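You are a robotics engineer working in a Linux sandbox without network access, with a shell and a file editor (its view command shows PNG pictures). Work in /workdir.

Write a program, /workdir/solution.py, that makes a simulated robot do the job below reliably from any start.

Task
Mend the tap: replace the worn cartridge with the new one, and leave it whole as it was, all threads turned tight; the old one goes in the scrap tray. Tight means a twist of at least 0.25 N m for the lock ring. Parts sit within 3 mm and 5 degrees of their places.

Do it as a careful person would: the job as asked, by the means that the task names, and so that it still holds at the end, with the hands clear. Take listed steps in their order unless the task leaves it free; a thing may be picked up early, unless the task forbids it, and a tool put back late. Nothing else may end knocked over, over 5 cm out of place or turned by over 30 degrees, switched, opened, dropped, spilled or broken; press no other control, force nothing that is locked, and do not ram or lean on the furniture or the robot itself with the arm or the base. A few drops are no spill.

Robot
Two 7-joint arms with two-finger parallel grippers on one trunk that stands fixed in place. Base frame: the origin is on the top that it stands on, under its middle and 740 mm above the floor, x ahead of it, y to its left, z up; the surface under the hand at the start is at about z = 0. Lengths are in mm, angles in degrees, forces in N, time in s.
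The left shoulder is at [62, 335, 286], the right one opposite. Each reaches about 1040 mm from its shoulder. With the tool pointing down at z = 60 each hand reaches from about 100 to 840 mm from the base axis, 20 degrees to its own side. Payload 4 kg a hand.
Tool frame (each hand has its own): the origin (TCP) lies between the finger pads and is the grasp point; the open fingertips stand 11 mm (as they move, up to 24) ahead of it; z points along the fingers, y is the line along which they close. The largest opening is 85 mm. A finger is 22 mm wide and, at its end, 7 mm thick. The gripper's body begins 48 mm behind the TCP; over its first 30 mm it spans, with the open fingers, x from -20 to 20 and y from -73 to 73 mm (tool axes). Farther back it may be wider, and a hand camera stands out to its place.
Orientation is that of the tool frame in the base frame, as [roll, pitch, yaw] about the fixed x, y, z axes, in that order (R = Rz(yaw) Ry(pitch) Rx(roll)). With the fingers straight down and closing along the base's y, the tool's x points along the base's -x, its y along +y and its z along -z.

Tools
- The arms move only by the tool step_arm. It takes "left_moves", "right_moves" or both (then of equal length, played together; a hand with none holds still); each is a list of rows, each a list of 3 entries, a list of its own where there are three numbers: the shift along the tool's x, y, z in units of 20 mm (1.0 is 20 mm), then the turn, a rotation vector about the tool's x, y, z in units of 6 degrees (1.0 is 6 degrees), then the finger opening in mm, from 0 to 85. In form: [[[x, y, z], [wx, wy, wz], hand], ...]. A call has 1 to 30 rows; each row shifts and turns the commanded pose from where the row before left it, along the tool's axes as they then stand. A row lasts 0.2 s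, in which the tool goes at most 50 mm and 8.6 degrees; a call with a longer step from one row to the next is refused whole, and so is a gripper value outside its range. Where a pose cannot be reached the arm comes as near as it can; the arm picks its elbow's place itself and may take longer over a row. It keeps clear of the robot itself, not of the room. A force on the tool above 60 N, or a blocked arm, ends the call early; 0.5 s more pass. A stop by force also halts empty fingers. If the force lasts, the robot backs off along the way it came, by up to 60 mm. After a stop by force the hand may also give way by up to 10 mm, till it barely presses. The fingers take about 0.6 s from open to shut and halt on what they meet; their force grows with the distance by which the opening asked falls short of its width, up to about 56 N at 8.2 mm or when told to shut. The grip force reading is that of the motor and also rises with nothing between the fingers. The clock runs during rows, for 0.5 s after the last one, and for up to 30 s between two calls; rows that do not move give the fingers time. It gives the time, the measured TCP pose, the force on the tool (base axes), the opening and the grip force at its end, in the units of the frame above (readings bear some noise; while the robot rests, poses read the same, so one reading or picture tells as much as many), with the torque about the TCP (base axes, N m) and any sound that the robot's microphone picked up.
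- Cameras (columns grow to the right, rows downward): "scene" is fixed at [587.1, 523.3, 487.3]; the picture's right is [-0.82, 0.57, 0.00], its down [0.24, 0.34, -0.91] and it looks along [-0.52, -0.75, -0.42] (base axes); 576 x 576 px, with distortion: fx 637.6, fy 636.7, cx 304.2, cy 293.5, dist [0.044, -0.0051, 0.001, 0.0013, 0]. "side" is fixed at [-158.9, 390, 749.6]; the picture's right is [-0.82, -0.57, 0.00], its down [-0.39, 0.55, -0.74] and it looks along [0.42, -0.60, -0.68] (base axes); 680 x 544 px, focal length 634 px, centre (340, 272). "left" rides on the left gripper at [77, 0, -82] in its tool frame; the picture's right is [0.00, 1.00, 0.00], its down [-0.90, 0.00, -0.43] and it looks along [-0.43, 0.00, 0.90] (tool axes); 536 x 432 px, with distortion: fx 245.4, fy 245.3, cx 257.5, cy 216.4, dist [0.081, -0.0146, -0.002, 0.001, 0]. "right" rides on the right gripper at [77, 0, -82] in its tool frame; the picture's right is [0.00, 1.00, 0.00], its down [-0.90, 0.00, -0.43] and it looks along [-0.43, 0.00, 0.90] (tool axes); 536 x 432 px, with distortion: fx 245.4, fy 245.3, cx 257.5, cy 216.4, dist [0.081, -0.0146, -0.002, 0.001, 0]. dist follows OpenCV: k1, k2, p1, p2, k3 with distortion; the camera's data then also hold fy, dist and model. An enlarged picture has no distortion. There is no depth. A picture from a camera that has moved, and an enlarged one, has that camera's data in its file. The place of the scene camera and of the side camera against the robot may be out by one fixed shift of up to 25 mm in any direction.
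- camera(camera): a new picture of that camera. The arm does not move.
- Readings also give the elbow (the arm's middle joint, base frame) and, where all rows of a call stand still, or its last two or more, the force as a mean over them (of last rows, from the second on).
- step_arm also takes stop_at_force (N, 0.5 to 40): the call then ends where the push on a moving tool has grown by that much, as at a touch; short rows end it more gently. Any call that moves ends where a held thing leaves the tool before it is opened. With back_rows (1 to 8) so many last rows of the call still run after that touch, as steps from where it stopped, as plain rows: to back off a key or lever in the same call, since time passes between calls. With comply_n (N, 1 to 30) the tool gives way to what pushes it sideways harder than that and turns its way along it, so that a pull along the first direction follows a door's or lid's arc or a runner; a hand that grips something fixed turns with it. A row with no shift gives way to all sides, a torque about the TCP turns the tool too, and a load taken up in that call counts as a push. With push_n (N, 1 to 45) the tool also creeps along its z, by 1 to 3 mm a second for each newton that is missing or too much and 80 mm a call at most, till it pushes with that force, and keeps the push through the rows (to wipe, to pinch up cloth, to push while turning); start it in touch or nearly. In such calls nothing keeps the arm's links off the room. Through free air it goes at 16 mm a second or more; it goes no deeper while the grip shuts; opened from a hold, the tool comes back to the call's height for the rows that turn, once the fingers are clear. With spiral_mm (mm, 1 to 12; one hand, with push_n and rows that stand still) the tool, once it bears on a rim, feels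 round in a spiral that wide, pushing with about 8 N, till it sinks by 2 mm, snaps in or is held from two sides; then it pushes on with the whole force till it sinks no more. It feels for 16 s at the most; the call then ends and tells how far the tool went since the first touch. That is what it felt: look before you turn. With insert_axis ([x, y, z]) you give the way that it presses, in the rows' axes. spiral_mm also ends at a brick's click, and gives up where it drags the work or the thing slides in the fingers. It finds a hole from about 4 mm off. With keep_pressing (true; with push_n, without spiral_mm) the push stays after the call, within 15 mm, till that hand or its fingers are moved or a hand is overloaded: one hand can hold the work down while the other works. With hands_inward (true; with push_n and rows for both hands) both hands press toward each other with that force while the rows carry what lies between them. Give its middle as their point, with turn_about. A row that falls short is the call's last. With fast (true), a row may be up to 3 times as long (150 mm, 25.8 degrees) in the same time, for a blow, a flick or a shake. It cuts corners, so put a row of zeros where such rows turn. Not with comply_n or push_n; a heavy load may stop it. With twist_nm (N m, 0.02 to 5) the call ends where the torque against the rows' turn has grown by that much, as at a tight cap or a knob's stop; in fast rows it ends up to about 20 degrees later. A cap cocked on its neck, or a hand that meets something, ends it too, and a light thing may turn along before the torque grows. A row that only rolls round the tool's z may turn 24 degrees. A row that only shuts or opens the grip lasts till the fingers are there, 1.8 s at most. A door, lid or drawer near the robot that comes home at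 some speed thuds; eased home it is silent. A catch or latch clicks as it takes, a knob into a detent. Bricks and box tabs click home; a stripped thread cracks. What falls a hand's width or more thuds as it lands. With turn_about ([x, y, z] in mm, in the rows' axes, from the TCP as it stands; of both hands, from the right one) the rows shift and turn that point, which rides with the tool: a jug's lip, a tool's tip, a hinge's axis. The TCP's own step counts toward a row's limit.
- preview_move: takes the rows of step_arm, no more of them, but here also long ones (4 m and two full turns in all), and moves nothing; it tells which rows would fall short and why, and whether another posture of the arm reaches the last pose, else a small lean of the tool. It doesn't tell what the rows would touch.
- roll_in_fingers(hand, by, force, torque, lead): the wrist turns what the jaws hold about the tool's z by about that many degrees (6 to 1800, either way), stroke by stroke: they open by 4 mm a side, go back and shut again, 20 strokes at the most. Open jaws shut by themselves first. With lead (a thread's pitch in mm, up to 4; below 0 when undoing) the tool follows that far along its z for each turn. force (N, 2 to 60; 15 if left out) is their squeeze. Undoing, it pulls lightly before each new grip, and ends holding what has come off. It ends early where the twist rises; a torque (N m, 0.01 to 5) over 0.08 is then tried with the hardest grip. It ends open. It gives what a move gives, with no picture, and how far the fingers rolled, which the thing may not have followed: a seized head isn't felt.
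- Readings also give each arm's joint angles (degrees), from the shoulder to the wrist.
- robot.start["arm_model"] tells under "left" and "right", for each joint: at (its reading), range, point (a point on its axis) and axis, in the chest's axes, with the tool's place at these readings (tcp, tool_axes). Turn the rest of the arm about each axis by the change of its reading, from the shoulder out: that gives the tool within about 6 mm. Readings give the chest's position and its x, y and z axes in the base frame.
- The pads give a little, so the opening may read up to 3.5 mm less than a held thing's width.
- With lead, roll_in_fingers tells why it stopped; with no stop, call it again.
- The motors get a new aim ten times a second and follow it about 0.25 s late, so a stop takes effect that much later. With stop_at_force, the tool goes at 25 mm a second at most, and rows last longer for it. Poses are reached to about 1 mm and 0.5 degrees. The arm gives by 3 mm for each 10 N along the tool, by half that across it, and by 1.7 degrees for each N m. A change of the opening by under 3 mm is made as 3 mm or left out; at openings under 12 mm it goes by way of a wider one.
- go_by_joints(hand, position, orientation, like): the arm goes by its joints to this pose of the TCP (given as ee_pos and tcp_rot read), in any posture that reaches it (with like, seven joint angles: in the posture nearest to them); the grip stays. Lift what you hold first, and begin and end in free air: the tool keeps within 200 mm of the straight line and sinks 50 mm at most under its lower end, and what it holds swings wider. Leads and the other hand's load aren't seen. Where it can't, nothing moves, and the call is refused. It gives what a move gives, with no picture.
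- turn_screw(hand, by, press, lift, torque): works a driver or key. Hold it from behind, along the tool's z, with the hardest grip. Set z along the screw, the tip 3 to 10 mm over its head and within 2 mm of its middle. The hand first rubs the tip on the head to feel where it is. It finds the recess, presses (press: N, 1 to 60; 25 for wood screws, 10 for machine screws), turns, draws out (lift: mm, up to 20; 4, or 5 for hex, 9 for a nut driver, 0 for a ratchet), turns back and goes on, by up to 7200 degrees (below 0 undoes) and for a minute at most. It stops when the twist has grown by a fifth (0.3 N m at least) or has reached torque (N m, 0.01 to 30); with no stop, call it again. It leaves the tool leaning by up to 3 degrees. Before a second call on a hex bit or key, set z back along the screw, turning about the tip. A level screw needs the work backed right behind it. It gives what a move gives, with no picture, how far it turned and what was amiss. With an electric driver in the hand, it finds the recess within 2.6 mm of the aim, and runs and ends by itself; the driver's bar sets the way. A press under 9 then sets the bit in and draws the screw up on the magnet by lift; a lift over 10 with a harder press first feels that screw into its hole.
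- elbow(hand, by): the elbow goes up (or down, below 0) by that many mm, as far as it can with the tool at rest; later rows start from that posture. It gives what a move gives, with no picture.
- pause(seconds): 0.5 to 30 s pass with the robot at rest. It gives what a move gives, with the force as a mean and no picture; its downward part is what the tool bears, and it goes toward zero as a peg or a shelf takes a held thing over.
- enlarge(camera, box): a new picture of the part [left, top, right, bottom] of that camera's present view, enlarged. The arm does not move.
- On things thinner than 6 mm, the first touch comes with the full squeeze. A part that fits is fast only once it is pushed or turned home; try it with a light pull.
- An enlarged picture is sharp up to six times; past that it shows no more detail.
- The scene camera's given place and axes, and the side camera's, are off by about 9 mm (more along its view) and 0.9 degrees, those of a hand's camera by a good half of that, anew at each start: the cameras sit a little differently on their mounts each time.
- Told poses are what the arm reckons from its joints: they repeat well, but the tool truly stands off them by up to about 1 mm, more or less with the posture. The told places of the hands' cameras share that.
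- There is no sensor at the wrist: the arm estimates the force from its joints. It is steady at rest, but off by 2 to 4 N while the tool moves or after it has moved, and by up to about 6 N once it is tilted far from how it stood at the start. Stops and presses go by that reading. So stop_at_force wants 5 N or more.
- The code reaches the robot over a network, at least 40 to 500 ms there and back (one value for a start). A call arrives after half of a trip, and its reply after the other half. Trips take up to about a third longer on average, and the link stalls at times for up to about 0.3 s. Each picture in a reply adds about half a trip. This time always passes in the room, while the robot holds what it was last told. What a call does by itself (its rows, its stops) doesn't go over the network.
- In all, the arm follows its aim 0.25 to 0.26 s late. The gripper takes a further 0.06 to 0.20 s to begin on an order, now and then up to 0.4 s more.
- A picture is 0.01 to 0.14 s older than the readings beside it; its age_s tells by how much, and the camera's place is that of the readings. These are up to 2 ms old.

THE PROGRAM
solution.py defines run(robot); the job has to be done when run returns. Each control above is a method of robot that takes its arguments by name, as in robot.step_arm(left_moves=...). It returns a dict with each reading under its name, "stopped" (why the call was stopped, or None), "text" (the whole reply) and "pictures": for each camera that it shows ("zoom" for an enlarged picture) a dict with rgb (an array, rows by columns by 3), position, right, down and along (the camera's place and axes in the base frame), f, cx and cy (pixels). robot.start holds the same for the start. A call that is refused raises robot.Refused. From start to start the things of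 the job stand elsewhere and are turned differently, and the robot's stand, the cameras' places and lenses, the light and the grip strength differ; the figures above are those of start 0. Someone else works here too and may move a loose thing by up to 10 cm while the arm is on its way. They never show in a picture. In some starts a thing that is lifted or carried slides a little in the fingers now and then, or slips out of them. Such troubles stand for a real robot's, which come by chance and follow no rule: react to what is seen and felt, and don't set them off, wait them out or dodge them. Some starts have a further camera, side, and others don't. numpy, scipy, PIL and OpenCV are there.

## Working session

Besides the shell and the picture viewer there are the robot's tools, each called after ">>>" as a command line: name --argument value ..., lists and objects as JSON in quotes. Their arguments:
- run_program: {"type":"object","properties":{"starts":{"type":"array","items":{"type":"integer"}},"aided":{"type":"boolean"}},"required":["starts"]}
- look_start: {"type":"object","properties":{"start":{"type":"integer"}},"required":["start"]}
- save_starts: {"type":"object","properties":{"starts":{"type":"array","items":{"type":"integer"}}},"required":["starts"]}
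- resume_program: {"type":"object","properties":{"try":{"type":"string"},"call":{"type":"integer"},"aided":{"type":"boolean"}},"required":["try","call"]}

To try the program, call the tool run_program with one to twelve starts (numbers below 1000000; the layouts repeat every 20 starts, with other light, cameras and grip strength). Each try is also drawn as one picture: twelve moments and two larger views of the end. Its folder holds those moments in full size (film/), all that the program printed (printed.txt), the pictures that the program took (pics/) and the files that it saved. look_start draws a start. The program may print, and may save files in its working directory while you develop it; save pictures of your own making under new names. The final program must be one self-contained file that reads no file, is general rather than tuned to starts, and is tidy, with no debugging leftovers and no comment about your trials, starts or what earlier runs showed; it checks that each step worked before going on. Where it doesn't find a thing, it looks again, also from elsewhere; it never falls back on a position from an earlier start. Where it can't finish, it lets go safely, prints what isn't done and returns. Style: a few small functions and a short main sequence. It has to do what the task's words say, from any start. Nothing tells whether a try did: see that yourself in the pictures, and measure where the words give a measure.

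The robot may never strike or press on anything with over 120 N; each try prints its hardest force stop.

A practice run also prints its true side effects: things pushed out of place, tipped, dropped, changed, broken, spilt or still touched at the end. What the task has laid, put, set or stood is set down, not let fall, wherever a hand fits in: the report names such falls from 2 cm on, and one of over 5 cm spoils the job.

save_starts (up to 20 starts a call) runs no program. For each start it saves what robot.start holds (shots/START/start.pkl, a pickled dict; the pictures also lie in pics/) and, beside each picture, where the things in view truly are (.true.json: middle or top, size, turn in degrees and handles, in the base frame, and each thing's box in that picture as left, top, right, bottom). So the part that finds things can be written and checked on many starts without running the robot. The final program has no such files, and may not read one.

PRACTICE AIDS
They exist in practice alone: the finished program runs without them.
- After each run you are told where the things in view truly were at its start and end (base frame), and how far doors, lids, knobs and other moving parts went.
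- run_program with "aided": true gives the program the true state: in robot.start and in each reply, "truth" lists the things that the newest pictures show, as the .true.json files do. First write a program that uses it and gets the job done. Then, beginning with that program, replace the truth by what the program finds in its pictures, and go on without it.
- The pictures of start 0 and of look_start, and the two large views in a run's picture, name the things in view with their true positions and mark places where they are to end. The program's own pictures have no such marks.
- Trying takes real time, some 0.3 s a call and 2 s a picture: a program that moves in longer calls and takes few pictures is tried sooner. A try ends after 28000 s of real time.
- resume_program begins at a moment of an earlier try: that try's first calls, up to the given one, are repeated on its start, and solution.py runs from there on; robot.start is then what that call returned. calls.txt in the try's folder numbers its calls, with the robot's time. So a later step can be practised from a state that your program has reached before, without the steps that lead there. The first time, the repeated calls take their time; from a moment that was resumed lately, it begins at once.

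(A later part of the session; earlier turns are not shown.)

```bash
cd /workdir; ls; ls dev dev/src; ls runs 2>/dev/null | tail -5; wc -l dev/src/*.py; cat dev/src/10_head.py dev/src/20_arm.py
```

```text
dev
pics
runs
shots
solution.py
start0
v
dev:
kin.py
lib0.py
mk.sh
src
tile.py

dev/src:
10_head.py
20_arm.py
30_room.py
base_job.py
016_start7
016_start8
016_start9
017_start16
018_start16
   40 dev/src/10_head.py
  153 dev/src/20_arm.py
   34 dev/src/30_room.py
  235 dev/src/base_job.py
  462 total
import itertools
from dataclasses import dataclass

import cv2
import numpy as np
from scipy.optimize import least_squares
from scipy.spatial.transform import Rotation as Rot

UP = np.array([0.0, 0.0, 1.0])


class Trouble(Exception):
    """A step that could not be done."""


def wrap(angle):
    return (angle + 180.0) % 360.0 - 180.0


def heading(angle):
    return np.array([np.cos(np.radians(angle)), np.sin(np.radians(angle))])


def bearing(v):
    return float(np.degrees(np.arctan2(v[1], v[0])))


def at(xy, z):
    return np.array([xy[0], xy[1], z], float)


@dataclass
class Place:
    """Where an upright thing stands: its axis and the direction of its front."""
    xy: np.ndarray
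    yaw: float = 0.0

    def point(self, ahead, left=0.0):
        return self.xy + ahead * heading(self.yaw) + left * heading(self.yaw + 90)


# ---------------------------------------------------------------- arms

UPPER_ARM, FOREARM, HAND_LENGTH = 421.0, 314.5, 309.5


def downward(yaw, lean=0.0, toward=0.0):
    """Fingers down, camera on the side `yaw`, the wrist leaning by `lean` to the side `toward`."""
    tilt = Rot.from_rotvec(lean * at(heading(toward + 90), 0), degrees=True)
    return tilt * Rot.from_euler("xyz", [180, 0, yaw], degrees=True)


def yaw_and_tilt(rot):
    back = -rot.apply(UP)
    axis = np.cross(UP, back)
    tilt = axis / max(np.linalg.norm(axis), 1e-9) * np.arccos(np.clip(back[2], -1, 1))
    return bearing((Rot.from_rotvec(-tilt) * rot).apply([1, 0, 0])), tilt


def tip_ahead(opening):
    """How far the fingertips stand ahead of the TCP."""
    return np.sqrt(57.0 ** 2 - (opening / 2 - 6) ** 2) - 33.0


def hand_balls(p, rot, opening):
    """The hand as balls: rows of x, y, z, radius."""
    w, tip = opening / 2, tip_ahead(opening)
    side = [(x, w + 4, tip - z, 6) for x in (-6, 6) for z in (6, 16)]
    side += [(0, w + 11, tip - 36, 16), (0, w / 2 + 32, tip - 56, 20), (0, w / 4 + 42, -62, 21),
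             (52, 25, -150, 27)]
    middle = [(0, 0, -70, 30), (0, 0, -100, 42), (0, 0, -135, 47), (0, 0, -175, 49),
              (0, 0, -220, 50), (0, 0, -265, 52), (0, 0, -310, 58), (81, 0, -92, 22), (55, 0, -108, 16)]
    balls = np.array(side + [(x, -y, z, r) for x, y, z, r in side] + middle, float)
    return np.c_[p + rot.apply(balls[:, :3]), balls[:, 3]]


class Arm:
    """One arm, moved in base coordinates. Both arms share the newest reading."""

    def __init__(self, link, side):
        self.link, self.side = link, side
        self.sign = 1 if side == "right" else -1
        self.shoulder = np.array([60.0, -330.0 * self.sign, 286.0])
        self.grip = 85.0

    def read(self, name):
        return np.array(self.link.reading[f"{self.side}_{name}"], float)

    @property
    def pos(self):
        return self.read("ee_pos")

    @property
    def rot(self):
        return Rot.from_euler("xyz", self.read("tcp_rot"), degrees=True)

    @property
    def lift(self):
        """The upward force on the tool."""
        return self.read("wrist_force")[2]

    def posture(self, p, rot):
        """Joint angles with the elbow up, or None where the pose is not comfortably in reach."""
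        wrist = p - HAND_LENGTH * rot.apply(UP) - self.shoulder
        d = np.linalg.norm(wrist)
        if not 253 < d < 715 or np.hypot(*wrist[:2]) < 90:
            return None
        bend = np.degrees(np.arccos((d * d - UPPER_ARM ** 2 - FOREARM ** 2) / (2 * UPPER_ARM * FOREARM)))
        rise = np.degrees(np.arccos(wrist[2] / d) - np.arcsin(FOREARM * np.sin(np.radians(bend)) / d))
        forearm = Rot.from_euler("ZY", [bearing(wrist), rise + bend], degrees=True)
        m = (forearm.inv() * rot * Rot.from_euler("z", np.pi)).as_matrix()
        swivel = (bearing(m[:2, 2]) + 90) % 180 - 90
        nod = np.degrees(np.arctan2(m[:2, 2] @ heading(swivel), m[2, 2]))
        both = np.degrees(np.arctan2(m[1, 0] - m[0, 1], m[0, 0] + m[1, 1]))
        if abs(nod) > 110 or abs(both) > 160 or abs(bearing(wrist)) > 150:
            return None
        s = self.sign
        return [s * bearing(wrist), rise, 0.0, bend, -s * swivel, nod, -s * wrap(both - swivel)]

    def line(self, p, rot, step=40.0):
        """Poses on the straight way to a pose, turning the way round that the wrist allows."""
        ends = [(self.pos, self.rot), (np.asarray(p, float), rot)]
        (yaw0, tilt0), (yaw1, tilt1) = [yaw_and_tilt(r) for _, r in ends]
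        turn = wrap(yaw1 - yaw0)
        if abs(turn) > 15:
            out0, out1 = [bearing(q - HAND_LENGTH * r.apply(UP) - self.shoulder) for q, r in ends]
            twist = self.sign * self.read("joint angles")[6]
            turn = wrap(out1 - out0) + wrap(yaw1 - out1) - (twist + wrap(yaw0 - out0 - twist))
        shift = ends[1][0] - ends[0][0]
        angle = np.hypot(turn, np.degrees(np.linalg.norm(tilt1 - tilt0)))
        n = int(np.ceil(max(np.linalg.norm(shift) / step, angle / 7, 1)))
        return [(ends[0][0] + t * shift, Rot.from_rotvec(tilt0 + t * (tilt1 - tilt0)) * downward(yaw0 + t * turn))
                for t in np.linspace(0, 1, n + 1)]

    def play(self, rows, **options):
        """Runs rows; tells whether they all ran."""
        for i in range(0, len(rows), 30):
            if self.link.call("step_arm", **{f"{self.side}_moves": rows[i:i + 30]}, **options)["stopped"]:
                return False
        return True

    def row(self, shift=(0, 0, 0), turn=(0, 0, 0)):
        return [[float(v) / 20 for v in shift], [float(v) / 6 for v in turn], float(self.grip)]

    def move(self, p, rot=None, step=40.0, **options):
        way = self.line(p, self.rot if rot is None else rot, step)
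        return self.play([self.row(r0.inv().apply(p1 - p0), (r0.inv() * r1).as_rotvec(degrees=True))
                          for (p0, r0), (p1, r1) in zip(way, way[1:])], **options)

    def off(self, p, rot):
        """How far the tool is from a pose, a degree counting as a millimetre."""
        return max(np.linalg.norm(self.pos - p), np.degrees((self.rot.inv() * rot).magnitude()))

    def settle(self, p, rot, within=0.7):
        for _ in range(4):
            if self.off(p, rot) < within:
                return
            self.move(p, rot, 10)

    def nudge(self, up):
        """Shifts the commanded pose up or down, which keeps whatever force the arm already exerts."""
        return self.play([self.row(self.rot.inv().apply(up * UP))])

    def touch(self, z, force=6.0):
        """Sinks until something is felt; False if it reached z untouched."""
        return not self.move(at(self.pos, z), step=3, stop_at_force=force)

    def jaws(self, opening):
        self.grip = opening
        self.play([self.row()])

    def swing(self, p, rot):
        """Goes by the joints, in free air, into the posture with the elbow up."""
        self.link.call("go_by_joints", hand=self.side, position=[float(v) for v in p],
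                       orientation=[float(v) for v in rot.as_euler("xyz", degrees=True)],
                       like=[float(v) for v in self.posture(p, rot)])


class Link:
    """The robot, its newest reading and the sounds heard since they were last asked for."""

    def __init__(self, robot):
        self.robot, self.reading, self.sounds = robot, robot.start, ""

    def call(self, name, **arguments):
        self.reading = getattr(self.robot, name)(**arguments)
        self.sounds += " " + str(self.reading.get("heard", ""))
        return self.reading

    def heard(self, sound):
        sounds, self.sounds = self.sounds, ""
        return sound in sounds
```

```bash
cd /workdir; cat dev/src/30_room.py dev/src/base_job.py
```

```text
# ---------------------------------------------------------------- the room as blocks

# A block is: ahead, left, half length, half width, rounding, bottom, top.
TRUNK = [(0, 0, 0, 0, 57, 0, 50), (-22, 0, 92, 24, 10, 0, 118),
         (60, 330, 0, 0, 52, 0, 330), (60, -330, 0, 0, 52, 0, 330)]
TRUNK += [(-0.27 * (z - 110), 0, 0, 0, 24, z - 25, z + 25) for z in range(135, 800, 50)]
BLOCKS = {
    "tap": [(0, 0, 72, 54, 0, 0, 14), (0, 0, 0, 0, 30, 0, 141), (64, 0, 64, 17, 0, 45, 92)],
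    "handle": [(0, 0, 0, 0, 24, 125, 152), (46, 0, 46, 12, 0, 140, 163)],
    "tray": [(0, 0, 55, 55, 0, 0, 30)],
    "leaflet": [(z / 4, 0, 97 - z / 4, 210, 0, z, z + 22) for z in range(0, 264, 22)],
    "lever": [(0, 0, 0, 0, 24, 0, 27), (46, 0, 46, 12, 0, 0, 38)],
    "dome": [(0, 0, 0, 0, 28, 0, 25)],
    "ring": [(0, 0, 0, 0, 25, 0, 15)],
    "cartridge": [(0, 0, 0, 0, 20, 0, 71)],
}


def gap_to(balls, place, blocks):
    """The least distance between some balls and the blocks of a thing."""
    b = np.array(blocks, float)[:, None, :]
    d = balls[:, :2] - place.xy
    local = np.c_[d @ heading(place.yaw), d @ heading(place.yaw + 90)]
    flat = np.linalg.norm(np.maximum(np.abs(local - b[..., :2]) - b[..., 2:4], 0), axis=-1) - b[..., 4]
    high = np.maximum(b[..., 5] - balls[:, 2], balls[:, 2] - b[..., 6])
    return (np.hypot(np.maximum(flat, 0), np.maximum(high, 0)) - balls[:, 3]).min()


def gap(balls, things, but=()):
    """The least distance between some balls and the robot's trunk or the things."""
    gaps = [gap_to(balls, place, BLOCKS[name]) for name, place in things.items() if name not in but]
    return min(gaps + [gap_to(balls, Place(np.zeros(2)), TRUNK)])


import json
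LOG=[]
TN={'cartridge':'new cartridge','worn':'worn cartridge','lever':'tap lever','dome':'dome cover','ring':'lock ring','tap':'tap body','tray':'scrap tray','leaflet':'leaflet'}
def project(pic,P):
    d=np.asarray(P,float)-pic['position']
    x,y,z=d@pic['right'],d@pic['down'],d@pic['along']
    return np.array([pic['f']*x/z+pic['cx'],pic['f']*y/z+pic['cy']]),z
class Job:
    def __init__(s,robot):
        s.robot=robot; s.link=Link(robot); s.R=Arm(s.link,'right'); s.L=Arm(s.link,'left'); s.things={}; s.T={}
        s.lens=robot.start['pictures']['right']; s.held=None; s.rel0=None
        call=s.link.call
        def logged(name,**kw):
            r=call(name,**kw); s.watch(name,r); return r
        s.link.call=logged
        s.watch('start',robot.start)
    def watch(s,name,r):
        if r.get('heard'): print('   heard',r['heard'],r['time_s'])
        if 'reach' in r['text'] or 'short' in r['text'] or (r['stopped'] and 'asked' not in r['stopped']): print('   !!',r['time_s'],[l for l in r['text'].split('\n') if not l.startswith(('left_','right_','chest','time_s','left joints','right joints'))])
        for t in r.get('truth',[]):
            old=s.T.get(t['name'])
            if old and 'centre' in t and t['name']!=TN.get(s.held) and np.abs(np.subtract(old['centre'],t['centre'])).max()>4:
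                print('   MOVED',r['time_s'],t['name'],old['centre'],old['yaw'],'->',t['centre'],t['yaw'],t['tilt'],'hand',r['right_ee_pos'])
            s.T[t['name']]=t
        if s.held and TN[s.held] in s.T:
            t=s.T[TN[s.held]]
            rel=np.r_[s.R.rot.inv().apply(np.array(t['centre'])-s.R.pos),wrap(t['yaw']-yaw_and_tilt(s.R.rot)[0]),t['tilt']]
            if s.rel0 is None: s.rel0=rel
            d=rel-s.rel0; d[3]=wrap(d[3])
            if np.abs(d[:3]).max()>1.8 or np.abs(d[3:]).max()>2.5:
                print('   SLID',r['time_s'],s.held,d.round(1),'hand',r['right_ee_pos'],'op',r['right_opening']); s.rel0=rel
    def true(s,name):
        t=s.T[TN[name]]; xy=np.array(t['centre'][:2]); yaw=t['yaw']
        if name=='tap': return Place(xy+28*heading(yaw),wrap(yaw+180))
        if name=='lever': return Place(xy+33.6*heading(yaw),wrap(yaw+180))
        if name in('cartridge','worn'): return Place(xy-1.3*heading(yaw+90),wrap(yaw+90))
        if name=='leaflet': return Place(xy,yaw+90)
        return Place(xy,yaw)
    def snap(s,tag,P=None,rad=None):
        if P is None: r=s.robot.camera(camera='right')
        else:
            rot=s.R.rot
            pic=dict(s.lens,position=s.R.pos+rot.apply([77,0,-82]),right=rot.apply([0,1,0]),down=rot.apply([-.902,0,-.431]),along=rot.apply([-.431,0,.902]))
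            (u,v),z=project(pic,P); h=rad*pic['f']/z
            r=s.robot.enlarge(camera='right',box=[int(max(0,u-h)),int(max(0,v-h)),int(min(536,u+h)),int(min(432,v+h))])
        s.watch('pic',dict(r,time_s=s.link.reading['time_s'],right_ee_pos=s.link.reading['right_ee_pos'],right_opening=0))
        LOG.append(dict(tag=tag,truth=dict(s.T),p=list(s.R.pos),rot=list(s.R.read('tcp_rot'))))
    def refresh(s):
        for n in s.things:
            if n!='handle': s.things[n]=s.true(n)
    def travel(s,arm,p,rot,high=245):
        p=np.array(p,float); z=max(high,p[2])
        if np.hypot(*(arm.pos-p)[:2])>25 or np.degrees((arm.rot.inv()*rot).magnitude())>20:
            if arm.pos[2]<z-5: arm.move(at(arm.pos,z))
            arm.move(at(p,z),rot)
        arm.move(p,rot)
        if arm.off(p,rot)>4: print('   OFF',arm.side,p,arm.pos,arm.read('joint angles'))
    def spot(s,name,z,opening,yaws):
        best=None; tap=s.things['tap']
        for x,y in itertools.product(range(120,520,20),range(-520,120,20)):
            xy=np.array([x,y],float)
            if xy[1]<tap.xy[1]-450: continue
            cost=np.linalg.norm(xy-tap.xy)
            if best and cost>best[0]: continue
            for yaw in yaws:
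                rot=downward(yaw)
                if s.R.posture(at(xy,z-5),rot) is None: continue
                foot=[(0,0,10,45)]+([(a*heading(yaw)[0],a*heading(yaw)[1],10,25) for a in (50,85)] if name=='lever' else [])
                balls=np.r_[hand_balls(at(xy,z),rot,opening),np.array(foot)+[x,y,0,0]]
                if gap(balls,s.things)>25: best=(cost,xy,yaw); break
        return best[1],best[2]
    def set_down(s,name,z,opening,yaws):
        s.refresh(); xy,yaw=s.spot(name,z,opening,yaws); rot=downward(yaw)
        s.R.move(at(s.R.pos,245)); s.snap('held_'+name,s.R.pos-[0,0,10],45)
        s.travel(s.R,at(xy,z+15),rot); s.R.touch(z-6); s.held=None
        s.R.jaws(opening); s.R.move(at(xy,z+80),rot); s.things[name]=s.true(name)
        print('set',name,xy,yaw,s.T[TN[name]]['centre'],s.T[TN[name]]['tilt'])
    def steady(s):
        tap=s.things['tap']; right=hand_balls(s.R.pos,s.R.rot,56); best=None
        for ahead,left in [(55,38),(55,-38),(0,43),(0,-43),(-55,38),(-55,-38),(-55,0)]:
            for lean in (20,30,40):
                for toward in range(0,360,15):
                    for yaw in (toward,toward+180):
                        rot=downward(yaw,lean,toward); z=rot.apply(UP)
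                        p=at(tap.point(ahead,left),14+11*np.sin(np.radians(lean)))-24*z
                        if any(s.L.posture(q,rot) is None for q in (p,p-120*z,at(p-120*z,330))): continue
                        balls=np.vstack([hand_balls(q,rot,0) for q in (p,p-60*z,p-120*z)])
                        low=balls[balls[:,2]-balls[:,3]>26]
                        g=min(gap(low,s.things)+10,(np.linalg.norm(balls[:,None,:3]-right[:,:3],axis=-1)-balls[:,None,3]-right[:,3]).min()-10)
                        sc=min(g,30)-lean*0.2
                        if best is None or sc>best[0]: best=(sc,p,rot,(ahead,left,lean,toward,yaw,g))
        _,p,rot,info=best; print('steady',info); z=rot.apply(UP)
        s.L.grip=0
        s.travel(s.L,p-120*z,rot,330); s.L.move(p+10*UP,rot,20)
        f0=s.L.lift; hit=s.L.touch(p[2]-8)
        for _ in range(6):
            if s.L.lift-f0>14: break
            s.L.nudge(-1.5)
        print('pressing',hit,s.L.pos-p,s.L.read('wrist_force'))
        return p-120*z
    def pull(s,name,far):
        R=s.R; z0=R.pos[2]; f0=R.lift; back=None; peak=0
        for i in range(60):
            R.nudge(1.0 if R.pos[2]-z0<2 else 3.0); peak=max(peak,f0-R.lift)
            if R.pos[2]-z0>far and f0-R.lift<8: break
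            if peak>15 and back is None: back=s.steady()
        print('pulled',name,'peak',round(peak,1),'grip',R.read('finger_force'),R.read('opening'),s.T['tap body']['centre'],s.T['tap body']['yaw'])
        s.held=name; s.rel0=None
        if back is not None:
            s.L.move(s.L.pos+15*UP); s.L.move(back); s.park()
    def park(s):
        s.travel(s.L,[330,520,400],downward(150),400)
    def over_tap(s,z,yaw,tag=None,opening=None):
        s.things['tap']=tap=s.true('tap'); rot=downward(tap.yaw+yaw)
        if opening is not None: s.R.grip=opening
        s.travel(s.R,at(tap.xy,z),rot)
        if tag: s.snap(tag+'_wide',at(tap.xy,14),110); s.snap(tag,at(tap.xy,125),42)
        return tap,rot
    def grasp(s,p,rot):
        s.R.move(p+12*UP,rot,20); s.R.move(p,rot,6); s.R.settle(p,rot); s.R.jaws(0)
    def pick(s,name,z,opening,yaws):
        pl=s.true(name); s.things.pop(name); s.refresh()
        yaw=max(yaws(pl),key=lambda y:-99 if s.R.posture(at(pl.xy,z),downward(y)) is None else min(20,gap(hand_balls(at(pl.xy,z),downward(y),opening),s.things)))
        rot=downward(yaw); s.R.grip=opening
        s.travel(s.R,at(pl.xy,z+70),rot); s.snap('table_'+name,at(pl.xy,z-10),60); pl=s.true(name)
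        s.grasp(at(pl.xy,z),rot); s.held=name; s.rel0=None
        s.snap('gripped_'+name,s.R.pos-[0,0,10],45)
        s.R.move(at(pl.xy,245),rot)
        return yaw-pl.yaw
    def press(s,xy,rot,opening,z,name):
        R=s.R; s.held=None; R.jaws(72); R.move(at(xy,z+20),rot); R.jaws(opening); f0=R.lift; R.touch(z-4); z1=R.pos[2]; s.link.heard('')
        for i in range(25):
            R.nudge(-1.0)
            if s.link.heard('snap') or R.lift-f0>50: break
        print('pressed',name,'z',z1,R.pos[2],'F',round(R.lift-f0,1)); R.move(at(xy,215),rot)
def run(robot):
    try: main(Job(robot))
    finally: json.dump(LOG,open('log.json','w'))
def main(j):
    R,L=j.R,j.L
    for a in (L,R): a.move(at(a.pos,430))
    L.swing(np.array([330,520,400.]),downward(150))
    R.swing(np.array([280,-100,450.]),downward(90,25.5,270)); j.snap('A')
    R.move([180,-100,450],downward(0,25.5,180)); j.snap('B')
    R.move([280,-150,450],downward(-90,25.5,90)); j.snap('C')
    for n in ('tap','tray','leaflet','cartridge'): j.things[n]=j.true(n)
    tap=j.things['handle']=j.things['tap']
    for yaw,z,off in [(180,205,0),(-90,205,0),(-90,330,70),(0,330,-70),(0,205,0)]:
        rot=downward(tap.yaw+yaw); j.travel(R,at(tap.xy,z)+rot.apply([0,off,0]),rot,205)
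        j.snap('cal_wide',at(tap.xy,14),110); j.snap('cal',at(tap.xy,150),35)
    tap,rot=j.over_tap(205,180); j.grasp(at(tap.xy,148),rot); j.pull('lever',4); j.things.pop('handle')
    keep=tap.yaw
    yaws=[tap.yaw+a for a in (180,0,90,-90)]
    j.refresh(); 
    spot=j.spot
    j.spot=lambda n,z,o,ys:(lambda r:(r[0],r[1]+180))(spot(n,z,o,ys)) 
    j.set_down('lever',23,66,[tap.yaw]); j.spot=spot
    tap,rot=j.over_tap(190,-90,'dome_on',74); j.grasp(at(tap.xy,120.5),rot); j.pull('dome',4)
    j.set_down('dome',22.5,74,[0,90,-90,45])
    tap,rot=j.over_tap(190,-90,'ring_on',66)
    lo,hi=-60,180
    j.travel(R,at(tap.xy,190),downward(lo),190); j.grasp(at(tap.xy,122.5),downward(lo)); z0=R.pos[2]; total=0
    for k in range(8):
        if k==0:
            for i in range(4):
                R.play([R.row(turn=[0,0,-2])]); print('undo',R.read('torque')[2],end=' ')
            print()
        else: R.nudge(1.5)
        y0=yaw_and_tilt(R.rot)[0]
        ok=R.play([R.row([0,0,-2*12/360],[0,0,-12])]*19,twist_nm=0.9)
        total+=(yaw_and_tilt(R.rot)[0]-y0+10)%360-10
        z1=R.pos[2]; f=R.lift
        print('stroke',k,ok,round(total),round(z1-z0,1),R.read('wrist_force'),R.read('joint angles'),j.T['lock ring']['yaw'])
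        if z1-z0>5:
            R.nudge(3); print('  try',R.pos[2]-z1,R.lift)
            if R.pos[2]-z1>1.5: break
        R.jaws(62); R.play([R.row(turn=[0,0,wrap(yaw_and_tilt(R.rot)[0]-lo-120)/10+12])]*10); p=at(tap.xy,z0+total/180); R.settle(p,downward(lo),1.0); R.jaws(0)
    j.held='ring'; j.rel0=None; R.move(at(R.pos,175),step=10)
    j.set_down('ring',22.5,66,[0,90,-90,45])
    tap,rot=j.over_tap(190,0,'worn_on',40); j.grasp(at(tap.xy,150),rot); j.pull('worn',25)
    R.move(at(R.pos,245),step=10); j.snap('held_worn',R.pos-[0,0,30],45)
    tray=j.true('tray'); j.travel(R,at(tray.xy,245),downward(0)); j.snap('tray'); tray=j.true('tray')
    R.move(at(tray.xy,100)); R.touch(70); j.held=None; R.jaws(40); R.move(at(tray.xy,245)); j.snap('tray_done')
    for attempt in range(3):
        j.refresh(); c=j.things.pop('cartridge'); best=None
        for k in range(4):
            for lean in (0,10,-10,20,-20,30,-30,40,-40):
                yaw=c.yaw+90*k; rot=downward(yaw,lean,yaw); z=rot.apply(UP)
                p=at(c.xy,56.5+11*abs(np.sin(np.radians(lean))))-24*z
                if any(R.posture(q,rot) is None for q in (p,p-70*z)): continue
                g=gap(np.vstack([hand_balls(q,rot,36) for q in (p,p-70*z)]),j.things)
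                sc=min(g,15)*3-abs(lean)-20*(lean!=0)-(k!=0)-(k==2)
                if best is None or sc>best[0]: best=(sc,p,rot,k,lean,g)
        _,p,rot,k,lean,g=best; print('cartridge',c,k,lean,round(g)); z=rot.apply(UP)
        R.grip=36; j.travel(R,p-70*z,rot); j.snap('table_cartridge',at(c.xy,45),50)
        if np.linalg.norm(j.true('cartridge').xy-c.xy)>3: j.things['cartridge']=c; continue
        R.move(p-15*z,rot,15); R.move(p,rot,6); R.settle(p,rot); R.jaws(0); j.held='cartridge'; j.rel0=None
        j.snap('gripped_cartridge',at(c.xy,45),45)
        if lean==0: break
        xy,yaw=j.spot('cartridge',60,85,[0,45,90,-45]); yaw2=max(range(-180,180,15),key=lambda y:-99 if R.posture(at(xy,p[2]),downward(y,lean,y)) is None else min(15,gap(hand_balls(at(xy,p[2])+at(Rot.from_euler('z',y-c.yaw-90*k,degrees=True).apply(p-at(c.xy,0)),0),downward(y,lean,y),36),j.things))-abs(wrap(y-90*k-yaw))*0.01)
        q=at(xy,0)+Rot.from_euler('z',yaw2-c.yaw-90*k,degrees=True).apply(p-at(c.xy,0)); rot=downward(yaw2,lean,yaw2)
        j.travel(R,q+15*UP,rot); R.touch(q[2]-6); j.held=None; R.jaws(36); R.move(R.pos-70*rot.apply(UP)); j.things['cartridge']=j.true('cartridge')
        print('staged',xy,yaw2,j.T['new cartridge'])
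    tap,rot=j.over_tap(245,-90+90*k); j.snap('empty_wide',at(tap.xy,14),110); j.snap('held_cartridge',R.pos-[0,0,30],45)
    p=at(tap.xy,196); R.move(p,rot,15); R.settle(p,rot,0.5); f0=R.lift
    hit=R.touch(140,25); print('inserted',R.pos,R.lift-f0,R.read('wrist_force'),j.T['new cartridge']['centre'],j.T['new cartridge']['yaw'])
    j.held=None; R.jaws(40); R.move(at(tap.xy,200),rot); j.snap('new_on',at(tap.xy,125),42)
    j.pick('ring',22.5,66,lambda pl:[0,90,-90,45])
    tap,rot=j.over_tap(245,90); j.snap('held_ring',R.pos-[0,0,10],45)
    p=at(tap.xy,168); R.move(p,rot,15); R.settle(p,rot,0.5); R.touch(118); z0=R.pos[2]; j.held=None; print('ring at',z0); total=0
    for k in range(8):
        R.nudge(-2 if k==0 else -0.5); y0=yaw_and_tilt(R.rot)[0]
        ok=R.play([R.row([0,0,2*12/360],[0,0,12])]*20,twist_nm=0.5)
        total+=(y0-yaw_and_tilt(R.rot)[0]+10)%360-10
        print('stroke',k,ok,round(total),round(R.pos[2]-z0,1),R.read('wrist_force'),R.read('torque'))
        if not ok:
            log=[]
            for i in range(14):
                log.append(float(R.read('torque')[2]))
                if log[-1]>0.75: break
                R.play([R.row(turn=[0,0,2])])
            print('  tight',log,j.T['lock ring']['centre'])
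            if log[-1]>0.75: break
        R.jaws(62); R.play([R.row(turn=[0,0,-wrap(hi-yaw_and_tilt(R.rot)[0]-120)/10-12])]*10); p=at(tap.xy,z0-total/180); R.settle(p,downward(hi),1.0); R.jaws(0)
    R.jaws(66); R.move(at(R.pos,200))
    j.pick('dome',22.5,74,lambda pl:[0,90,-90,45])
    tap,rot=j.over_tap(245,-90); j.snap('held_dome',R.pos-[0,0,10],45)
    p=at(tap.xy,168); R.move(p,rot,15); R.settle(p,rot,0.5); R.touch(116); print('dome at',R.pos[2])
    j.press(tap.xy,rot,30,146,'dome')
    rel=j.pick('lever',23,66,lambda pl:[pl.yaw+180,pl.yaw])
    tap,rot=j.over_tap(245,rel); j.snap('held_lever',R.pos-[0,0,10],45)
    p=at(tap.xy,170); R.move(p,rot,15); R.settle(p,rot,0.5); R.touch(144); print('lever at',R.pos[2])
    j.press(tap.xy,rot,0,175.5,'lever')
    R.grip=85; R.move(at(R.pos,300)); j.snap('end')
```

```bash
cd /workdir; ls runs/018_start16 runs/018_start16/pics | head -100; cat runs/018_start16/printed.txt; cat dev/lib0.py dev/mk.sh dev/tile.py
```

```text
runs/018_start16:
calls.txt
film
film.png
log.json
pics
printed.txt
solution.py

runs/018_start16/pics:
000_left.json
000_left.png
000_right.json
000_right.png
000_scene.json
000_scene.png
000_side.json
000_side.png
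006_right.json
006_right.png
009_right.json
009_right.png
012_right.json
012_right.png
015_zoom.json
015_zoom.png
016_zoom.json
016_zoom.png
020_zoom.json
020_zoom.png
022_zoom.json
022_zoom.png
026_zoom.json
026_zoom.png
027_zoom.json
027_zoom.png
031_zoom.json
031_zoom.png
033_zoom.json
033_zoom.png
036_zoom.json
036_zoom.png
037_zoom.json
037_zoom.png
084_zoom.json
084_zoom.png
095_zoom.json
095_zoom.png
096_zoom.json
096_zoom.png
111_zoom.json
111_zoom.png
123_zoom.json
123_zoom.png
124_zoom.json
124_zoom.png
172_zoom.json
172_zoom.png
182_zoom.json
182_zoom.png
183_zoom.json
183_zoom.png
202_zoom.json
202_zoom.png
205_right.json
205_right.png
210_right.json
210_right.png
214_zoom.json
214_zoom.png
222_zoom.json
222_zoom.png
233_zoom.json
233_zoom.png
240_zoom.json
240_zoom.png
244_zoom.json
244_zoom.png
245_zoom.json
245_zoom.png
251_zoom.json
251_zoom.png
255_zoom.json
255_zoom.png
259_zoom.json
259_zoom.png
264_zoom.json
264_zoom.png
304_zoom.json
304_zoom.png
308_zoom.json
308_zoom.png
313_zoom.json
313_zoom.png
350_zoom.json
350_zoom.png
356_zoom.json
356_zoom.png
360_zoom.json
360_zoom.png
steady (55, -38, 30, 15, 15, np.float64(26.630649960403304))
pressing True [ 0.50889008 -0.50582854  3.91539031] [-0.2  1.4 16.5]
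   heard pop 100.9
   MOVED 100.9 tap lever [240.0, 34.0, 144.0] -90.0 -> [241.0, 34.0, 154.0] -90.0 0 hand [239.3, 0.7, 158.6]
pulled lever peak 23.3 grip 51.8 47.9 [240.0, 28.0, 55.0] -90.0
set lever [ 340. -180.] 270.0 [341.0, -146.0, 18.0] 0
   heard pop 145.7
   MOVED 147.4 dome cover [240.0, -1.0, 113.0] -90.0 -> [241.0, 0.0, 118.0] -90.0 0 hand [241.0, 0.6, 128.6]
pulled dome peak 10.8 grip 52.4 55.9 [240.0, 28.0, 55.0] -90.0
   SLID 155.2 dome [-1.9  1.   0.3  0.1  0. ] hand [119.6, 99.9, 36.2] op 55.9
set dome [120. 100.] 90 [121.0, 98.0, 12.0] 0
undo -0.09 undo -0.08 undo 0.0 undo -0.01 
stroke 0 True 228 1.3 [-4.4 -0.9 -0.1] [-117.1  -23.8 -173.1  115.4   -4.5   41.   122.8] 147.0
stroke 1 True 456 3.5 [-3.2 -0.8 -4.2] [-109.5  -24.1 -163.2  115.   -10.2   42.2  120.5] 14.0
stroke 2 True 684 4.6 [-4.3  2.2 -5.2] [-109.5  -24.2 -163.3  114.5  -10.    42.8  120.5] -118.0
stroke 3 True 912 5.2 [-3.8  1.2 -4.6] [-108.7  -24.1 -162.1  114.8  -10.9   42.6  121.8] 110.0
  try 0.0 -11.1
stroke 4 True 1140 8.6 [-4.6  1.5 -1.3] [-108.2  -23.9 -161.   114.3  -11.7   43.7  122.5] -21.0
  try 3.0 -2.1
set ring [ 320. -280.] 90 [320.0, -282.0, 8.0] 0
pulled worn peak 10.1 grip 52.7 8.8 [240.0, 28.0, 55.0] -90.0
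   SLID 296.9 worn [ 3.  -1.1 -0.1 -0.3  1. ] hand [220.1, 245.2, 244.7] op 8.8
cartridge Place(xy=array([ 121.88568251, -244.3304505 ]), yaw=-31.0) 1 30 47
staged [ 240. -160.] 60 {'name': 'new cartridge', 'centre': [240.0, -161.0, 36.0], 'size': [35.0, 38.0, 71.0], 'yaw': -120.0, 'tilt': 0, 'foot_top_z': [0.0, 71.0]}
cartridge Place(xy=array([ 238.87416698, -160.35      ]), yaw=-30.0) 0 0 71
inserted [239.9   0.7 149.9] 2.0999999999999996 [-0.9  0.7  1.4] [242.0, 0.0, 106.0] -90.0
   SLID 386.7 ring [-0.5 -2.   1.4 -0.1  0. ] hand [239.2, -0.3, 244.7] op 51.2
ring at 128.6
stroke 0 True 240 -1.6 [-4.8 -0.4  6.7] [-0.03  0.11  0.02]
stroke 1 True 480 -2.9 [-2.8  1.2  1.6] [-0.06 -0.11  0.04]
stroke 2 True 720 -5.2 [-3.2  1.8  4.2] [-0.21  0.42  0.  ]
stroke 3 True 960 -5.7 [-6.1  2.1  4.4] [-0.05  0.3   0.08]
stroke 4 False 1089 -7.5 [-2.2  3.1 -0.1] [-0.02 -0.29 -0.63]
  tight [-0.63, 0.68, 0.99] [240.0, 0.0, 107.0]
   SLID 480.6 dome [ 2.  -1.4 -0.1 -0.1  0. ] hand [240.4, 0.5, 245.5] op 55.9
dome at 136.8
   MOVED 493.2 dome cover [242.0, -1.0, 127.0] -90.0 -> [243.0, -1.0, 121.0] -90.0 14 hand [239.8, 0.0, 136.7]
   MOVED 512.1 dome cover [242.0, 0.0, 116.0] -85.0 -> [240.0, 0.0, 111.0] -84.0 0 hand [240.2, 0.1, 147.0]
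   heard snap 519.4
pressed dome z 159.7 145.8 F 19.2
   MOVED 527.4 tap lever [341.0, -146.0, 18.0] -90.0 -> [346.0, -148.0, 18.0] -92.0 0 hand [341.0, -179.8, 93.0]
   MOVED 527.4 tap lever [346.0, -148.0, 18.0] -92.0 -> [410.0, -186.0, 18.0] -96.0 0 hand [341.0, -179.8, 93.0]
   SLID 540.5 lever [-1.5 -2.1  0.1 -0.9  0. ] hand [240.7, -0.3, 244.9] op 0
lever at 160.8
   MOVED 548.3 tap lever [242.0, 34.0, 157.0] -91.0 -> [240.0, 33.0, 145.0] -89.0 0 hand [240.1, -0.1, 161.8]
   heard snap 569.5
pressed lever z 175.7 174.4 F 34.2
import numpy as np, cv2
from scipy.spatial.transform import Rotation as Rot

def down(yaw):
    return Rot.from_euler('xyz',[180,0,yaw],degrees=True)

class Arm:
    def __init__(s, robot, side):
        s.robot, s.side = robot, side
        s.r = robot.start
        s.grip = 85.0 if s.r[side+'_finger_force']<3 and s.r[side+'_opening']>80 else (s.r[side+'_opening'] if s.r[side+'_finger_force']<3 else 0)
    @property
    def pos(s): return np.array(s.r[s.side+'_ee_pos'],float)
    @property
    def rot(s): return Rot.from_euler('xyz',s.r[s.side+'_tcp_rot'],degrees=True)
    def show(s,tag=''):
        r=s.r;h=s.side
        print(f"{tag:14s} t={r['time_s']} {h} p={r[h+'_ee_pos']} rot={r[h+'_tcp_rot']} F={r[h+'_wrist_force']} T={r[h+'_torque']} op={r[h+'_opening']} gf={r[h+'_finger_force']} j7={r[h+'_joint angles'][6]} {'STOP '+str(r['stopped']) if r['stopped'] else ''}")
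        extra=[l for l in r['text'].split('\n') if not l.startswith(('left_','right_','chest','time_s','left joints','right joints'))]
        if extra: print('      |',' | '.join(extra))
    def rows(s,rows,tag='',**kw):
        s.r=s.robot.step_arm(**{s.side+'_moves':rows},**kw); s.show(tag); return s.r
    def plan(s,p,R=None,step=40,turn=8,n=1):
        p0,R0=s.pos,s.rot
        R=R0 if R is None else R
        d=np.array(p,float)-p0; w=(R0.inv()*R).as_rotvec(degrees=True)
        n=int(max(n,np.ceil(np.linalg.norm(d)/step),np.ceil(np.linalg.norm(w)/turn)))
        out=[]
        for i in range(n):
            Ri=R0*Rot.from_rotvec(w*i/n,degrees=True)
            out.append([list(Ri.inv().apply(d/n)/20),list(w/n/6),s.grip])
        return out
    def move(s,p,R=None,step=40,turn=8,grip=None,tag='move',still=0,**kw):
        if grip is not None: s.grip=grip
        rows=s.plan(p,R,step,turn)+[[[0,0,0],[0,0,0],s.grip]]*still
        for i in range(0,len(rows),30):
            s.rows(rows[i:i+30],tag,**kw)
            if s.r['stopped']: break
        return s.r
    def set(s,g,tag='grip'):
        s.grip=g; return s.rows([[[0,0,0],[0,0,0],g]],tag)
    def call(s,name,**kw):
        s.r=getattr(s.robot,name)(**kw); s.show(name); return s.r

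def truth(r):
    return {t['name']:t for t in r.get('truth',[])}
def ptruth(r,*only):
    for t in r.get('truth',[]):
        if (any(o in t['name'] for o in only) if only else t['name'] not in('leaflet','faucet scrap','scrap tray')): print('   T',t['name'],t.get('centre'),t['size'],t['yaw'],t.get('tilt'),t.get('foot_top_z'))
def project(pic,P):
    d=np.asarray(P,float)-pic['position']
    x,y,z=d@pic['right'],d@pic['down'],d@pic['along']
    x,y=x/z,y/z
    if 'dist' in pic:
        k1,k2,p1,p2,k3=pic['dist']; r2=x*x+y*y; k=1+k1*r2+k2*r2*r2+k3*r2**3
        x,y=x*k+2*p1*x*y+p2*(r2+2*x*x), y*k+p1*(r2+2*y*y)+2*p2*x*y
    return np.stack([pic['f']*x+pic['cx'],pic.get('fy',pic['f'])*y+pic['cy']],-1)
def zoom(robot,pic,cam,P,rad):
    u,v=project(pic,P); h=rad*pic['f']/((np.asarray(P)-pic['position'])@pic['along'])
    H,W=pic['rgb'].shape[:2]
    box=[int(max(0,u-h)),int(max(0,v-h)),int(min(W,u+h)),int(min(H,v+h))]
    return robot.enlarge(camera=cam,box=box)
def look(robot,cam,P,rad):
    pic=robot.camera(camera=cam)['pictures'][cam]
    return zoom(robot,pic,cam,P,rad)
#!/bin/bash
# usage: mk.sh < body  -> solution.py = lib0 + body
cat /workdir/dev/lib0.py - > /workdir/solution.py
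import sys,cv2,numpy as np,glob
# tile.py out cols height files...
out,cols,h=sys.argv[1],int(sys.argv[2]),int(sys.argv[3])
fs=[]
for a in sys.argv[4:]: fs+=sorted(glob.glob(a))
ims=[]
for f in fs:
    im=cv2.imread(f); s=h/im.shape[0]
    im=cv2.resize(im,None,fx=s,fy=s,interpolation=cv2.INTER_AREA if s<1 else cv2.INTER_CUBIC)[:h]
    lab='/'.join(f.replace('/pics','').split('/')[-2:]).replace('.png','')
    cv2.putText(im,lab,(3,14),0,0.45,(0,255,255),1); ims.append(im)
w=max(i.shape[1] for i in ims)
ims=[np.pad(i,((0,h-i.shape[0]),(0,w-i.shape[1]),(0,0))) for i in ims]
while len(ims)%cols: ims.append(np.zeros_like(ims[0]))
cv2.imwrite(out,np.vstack([np.hstack(ims[i:i+cols]) for i in range(0,len(ims),cols)]))
```

```bash
cd /workdir; R=runs/018_start16/pics; python3 dev/tile.py v/a.png 3 432 $R/006_right.png $R/009_right.png $R/012_right.png $R/015_zoom.png $R/016_zoom.png $R/020_zoom.png $R/022_zoom.png $R/026_zoom.png $R/027_zoom.png; python3 dev/tile.py v/b.png 5 330 $R/084_zoom.png $R/09*_zoom.png $R/1*_zoom.png $R/2*_zoom.png $R/3*_zoom.png; cat $R/016_zoom.json; python3 -c "
import cv2;print(cv2.imread('$R/016_zoom.png').shape,cv2.imread('$R/015_zoom.png').shape)"
```

```text
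{"position": [240.6, -76.6, 287.4], "right": [-1.0, 0.0033, 0.0012], "down": [0.0035, 0.9026, 0.4304], "along": [0.0004, 0.4304, -0.9027], "f": 980.3, "cx": 269.9, "cy": 152.9, "age_s": 0.038}(434, 536, 3) (434, 536, 3)
```

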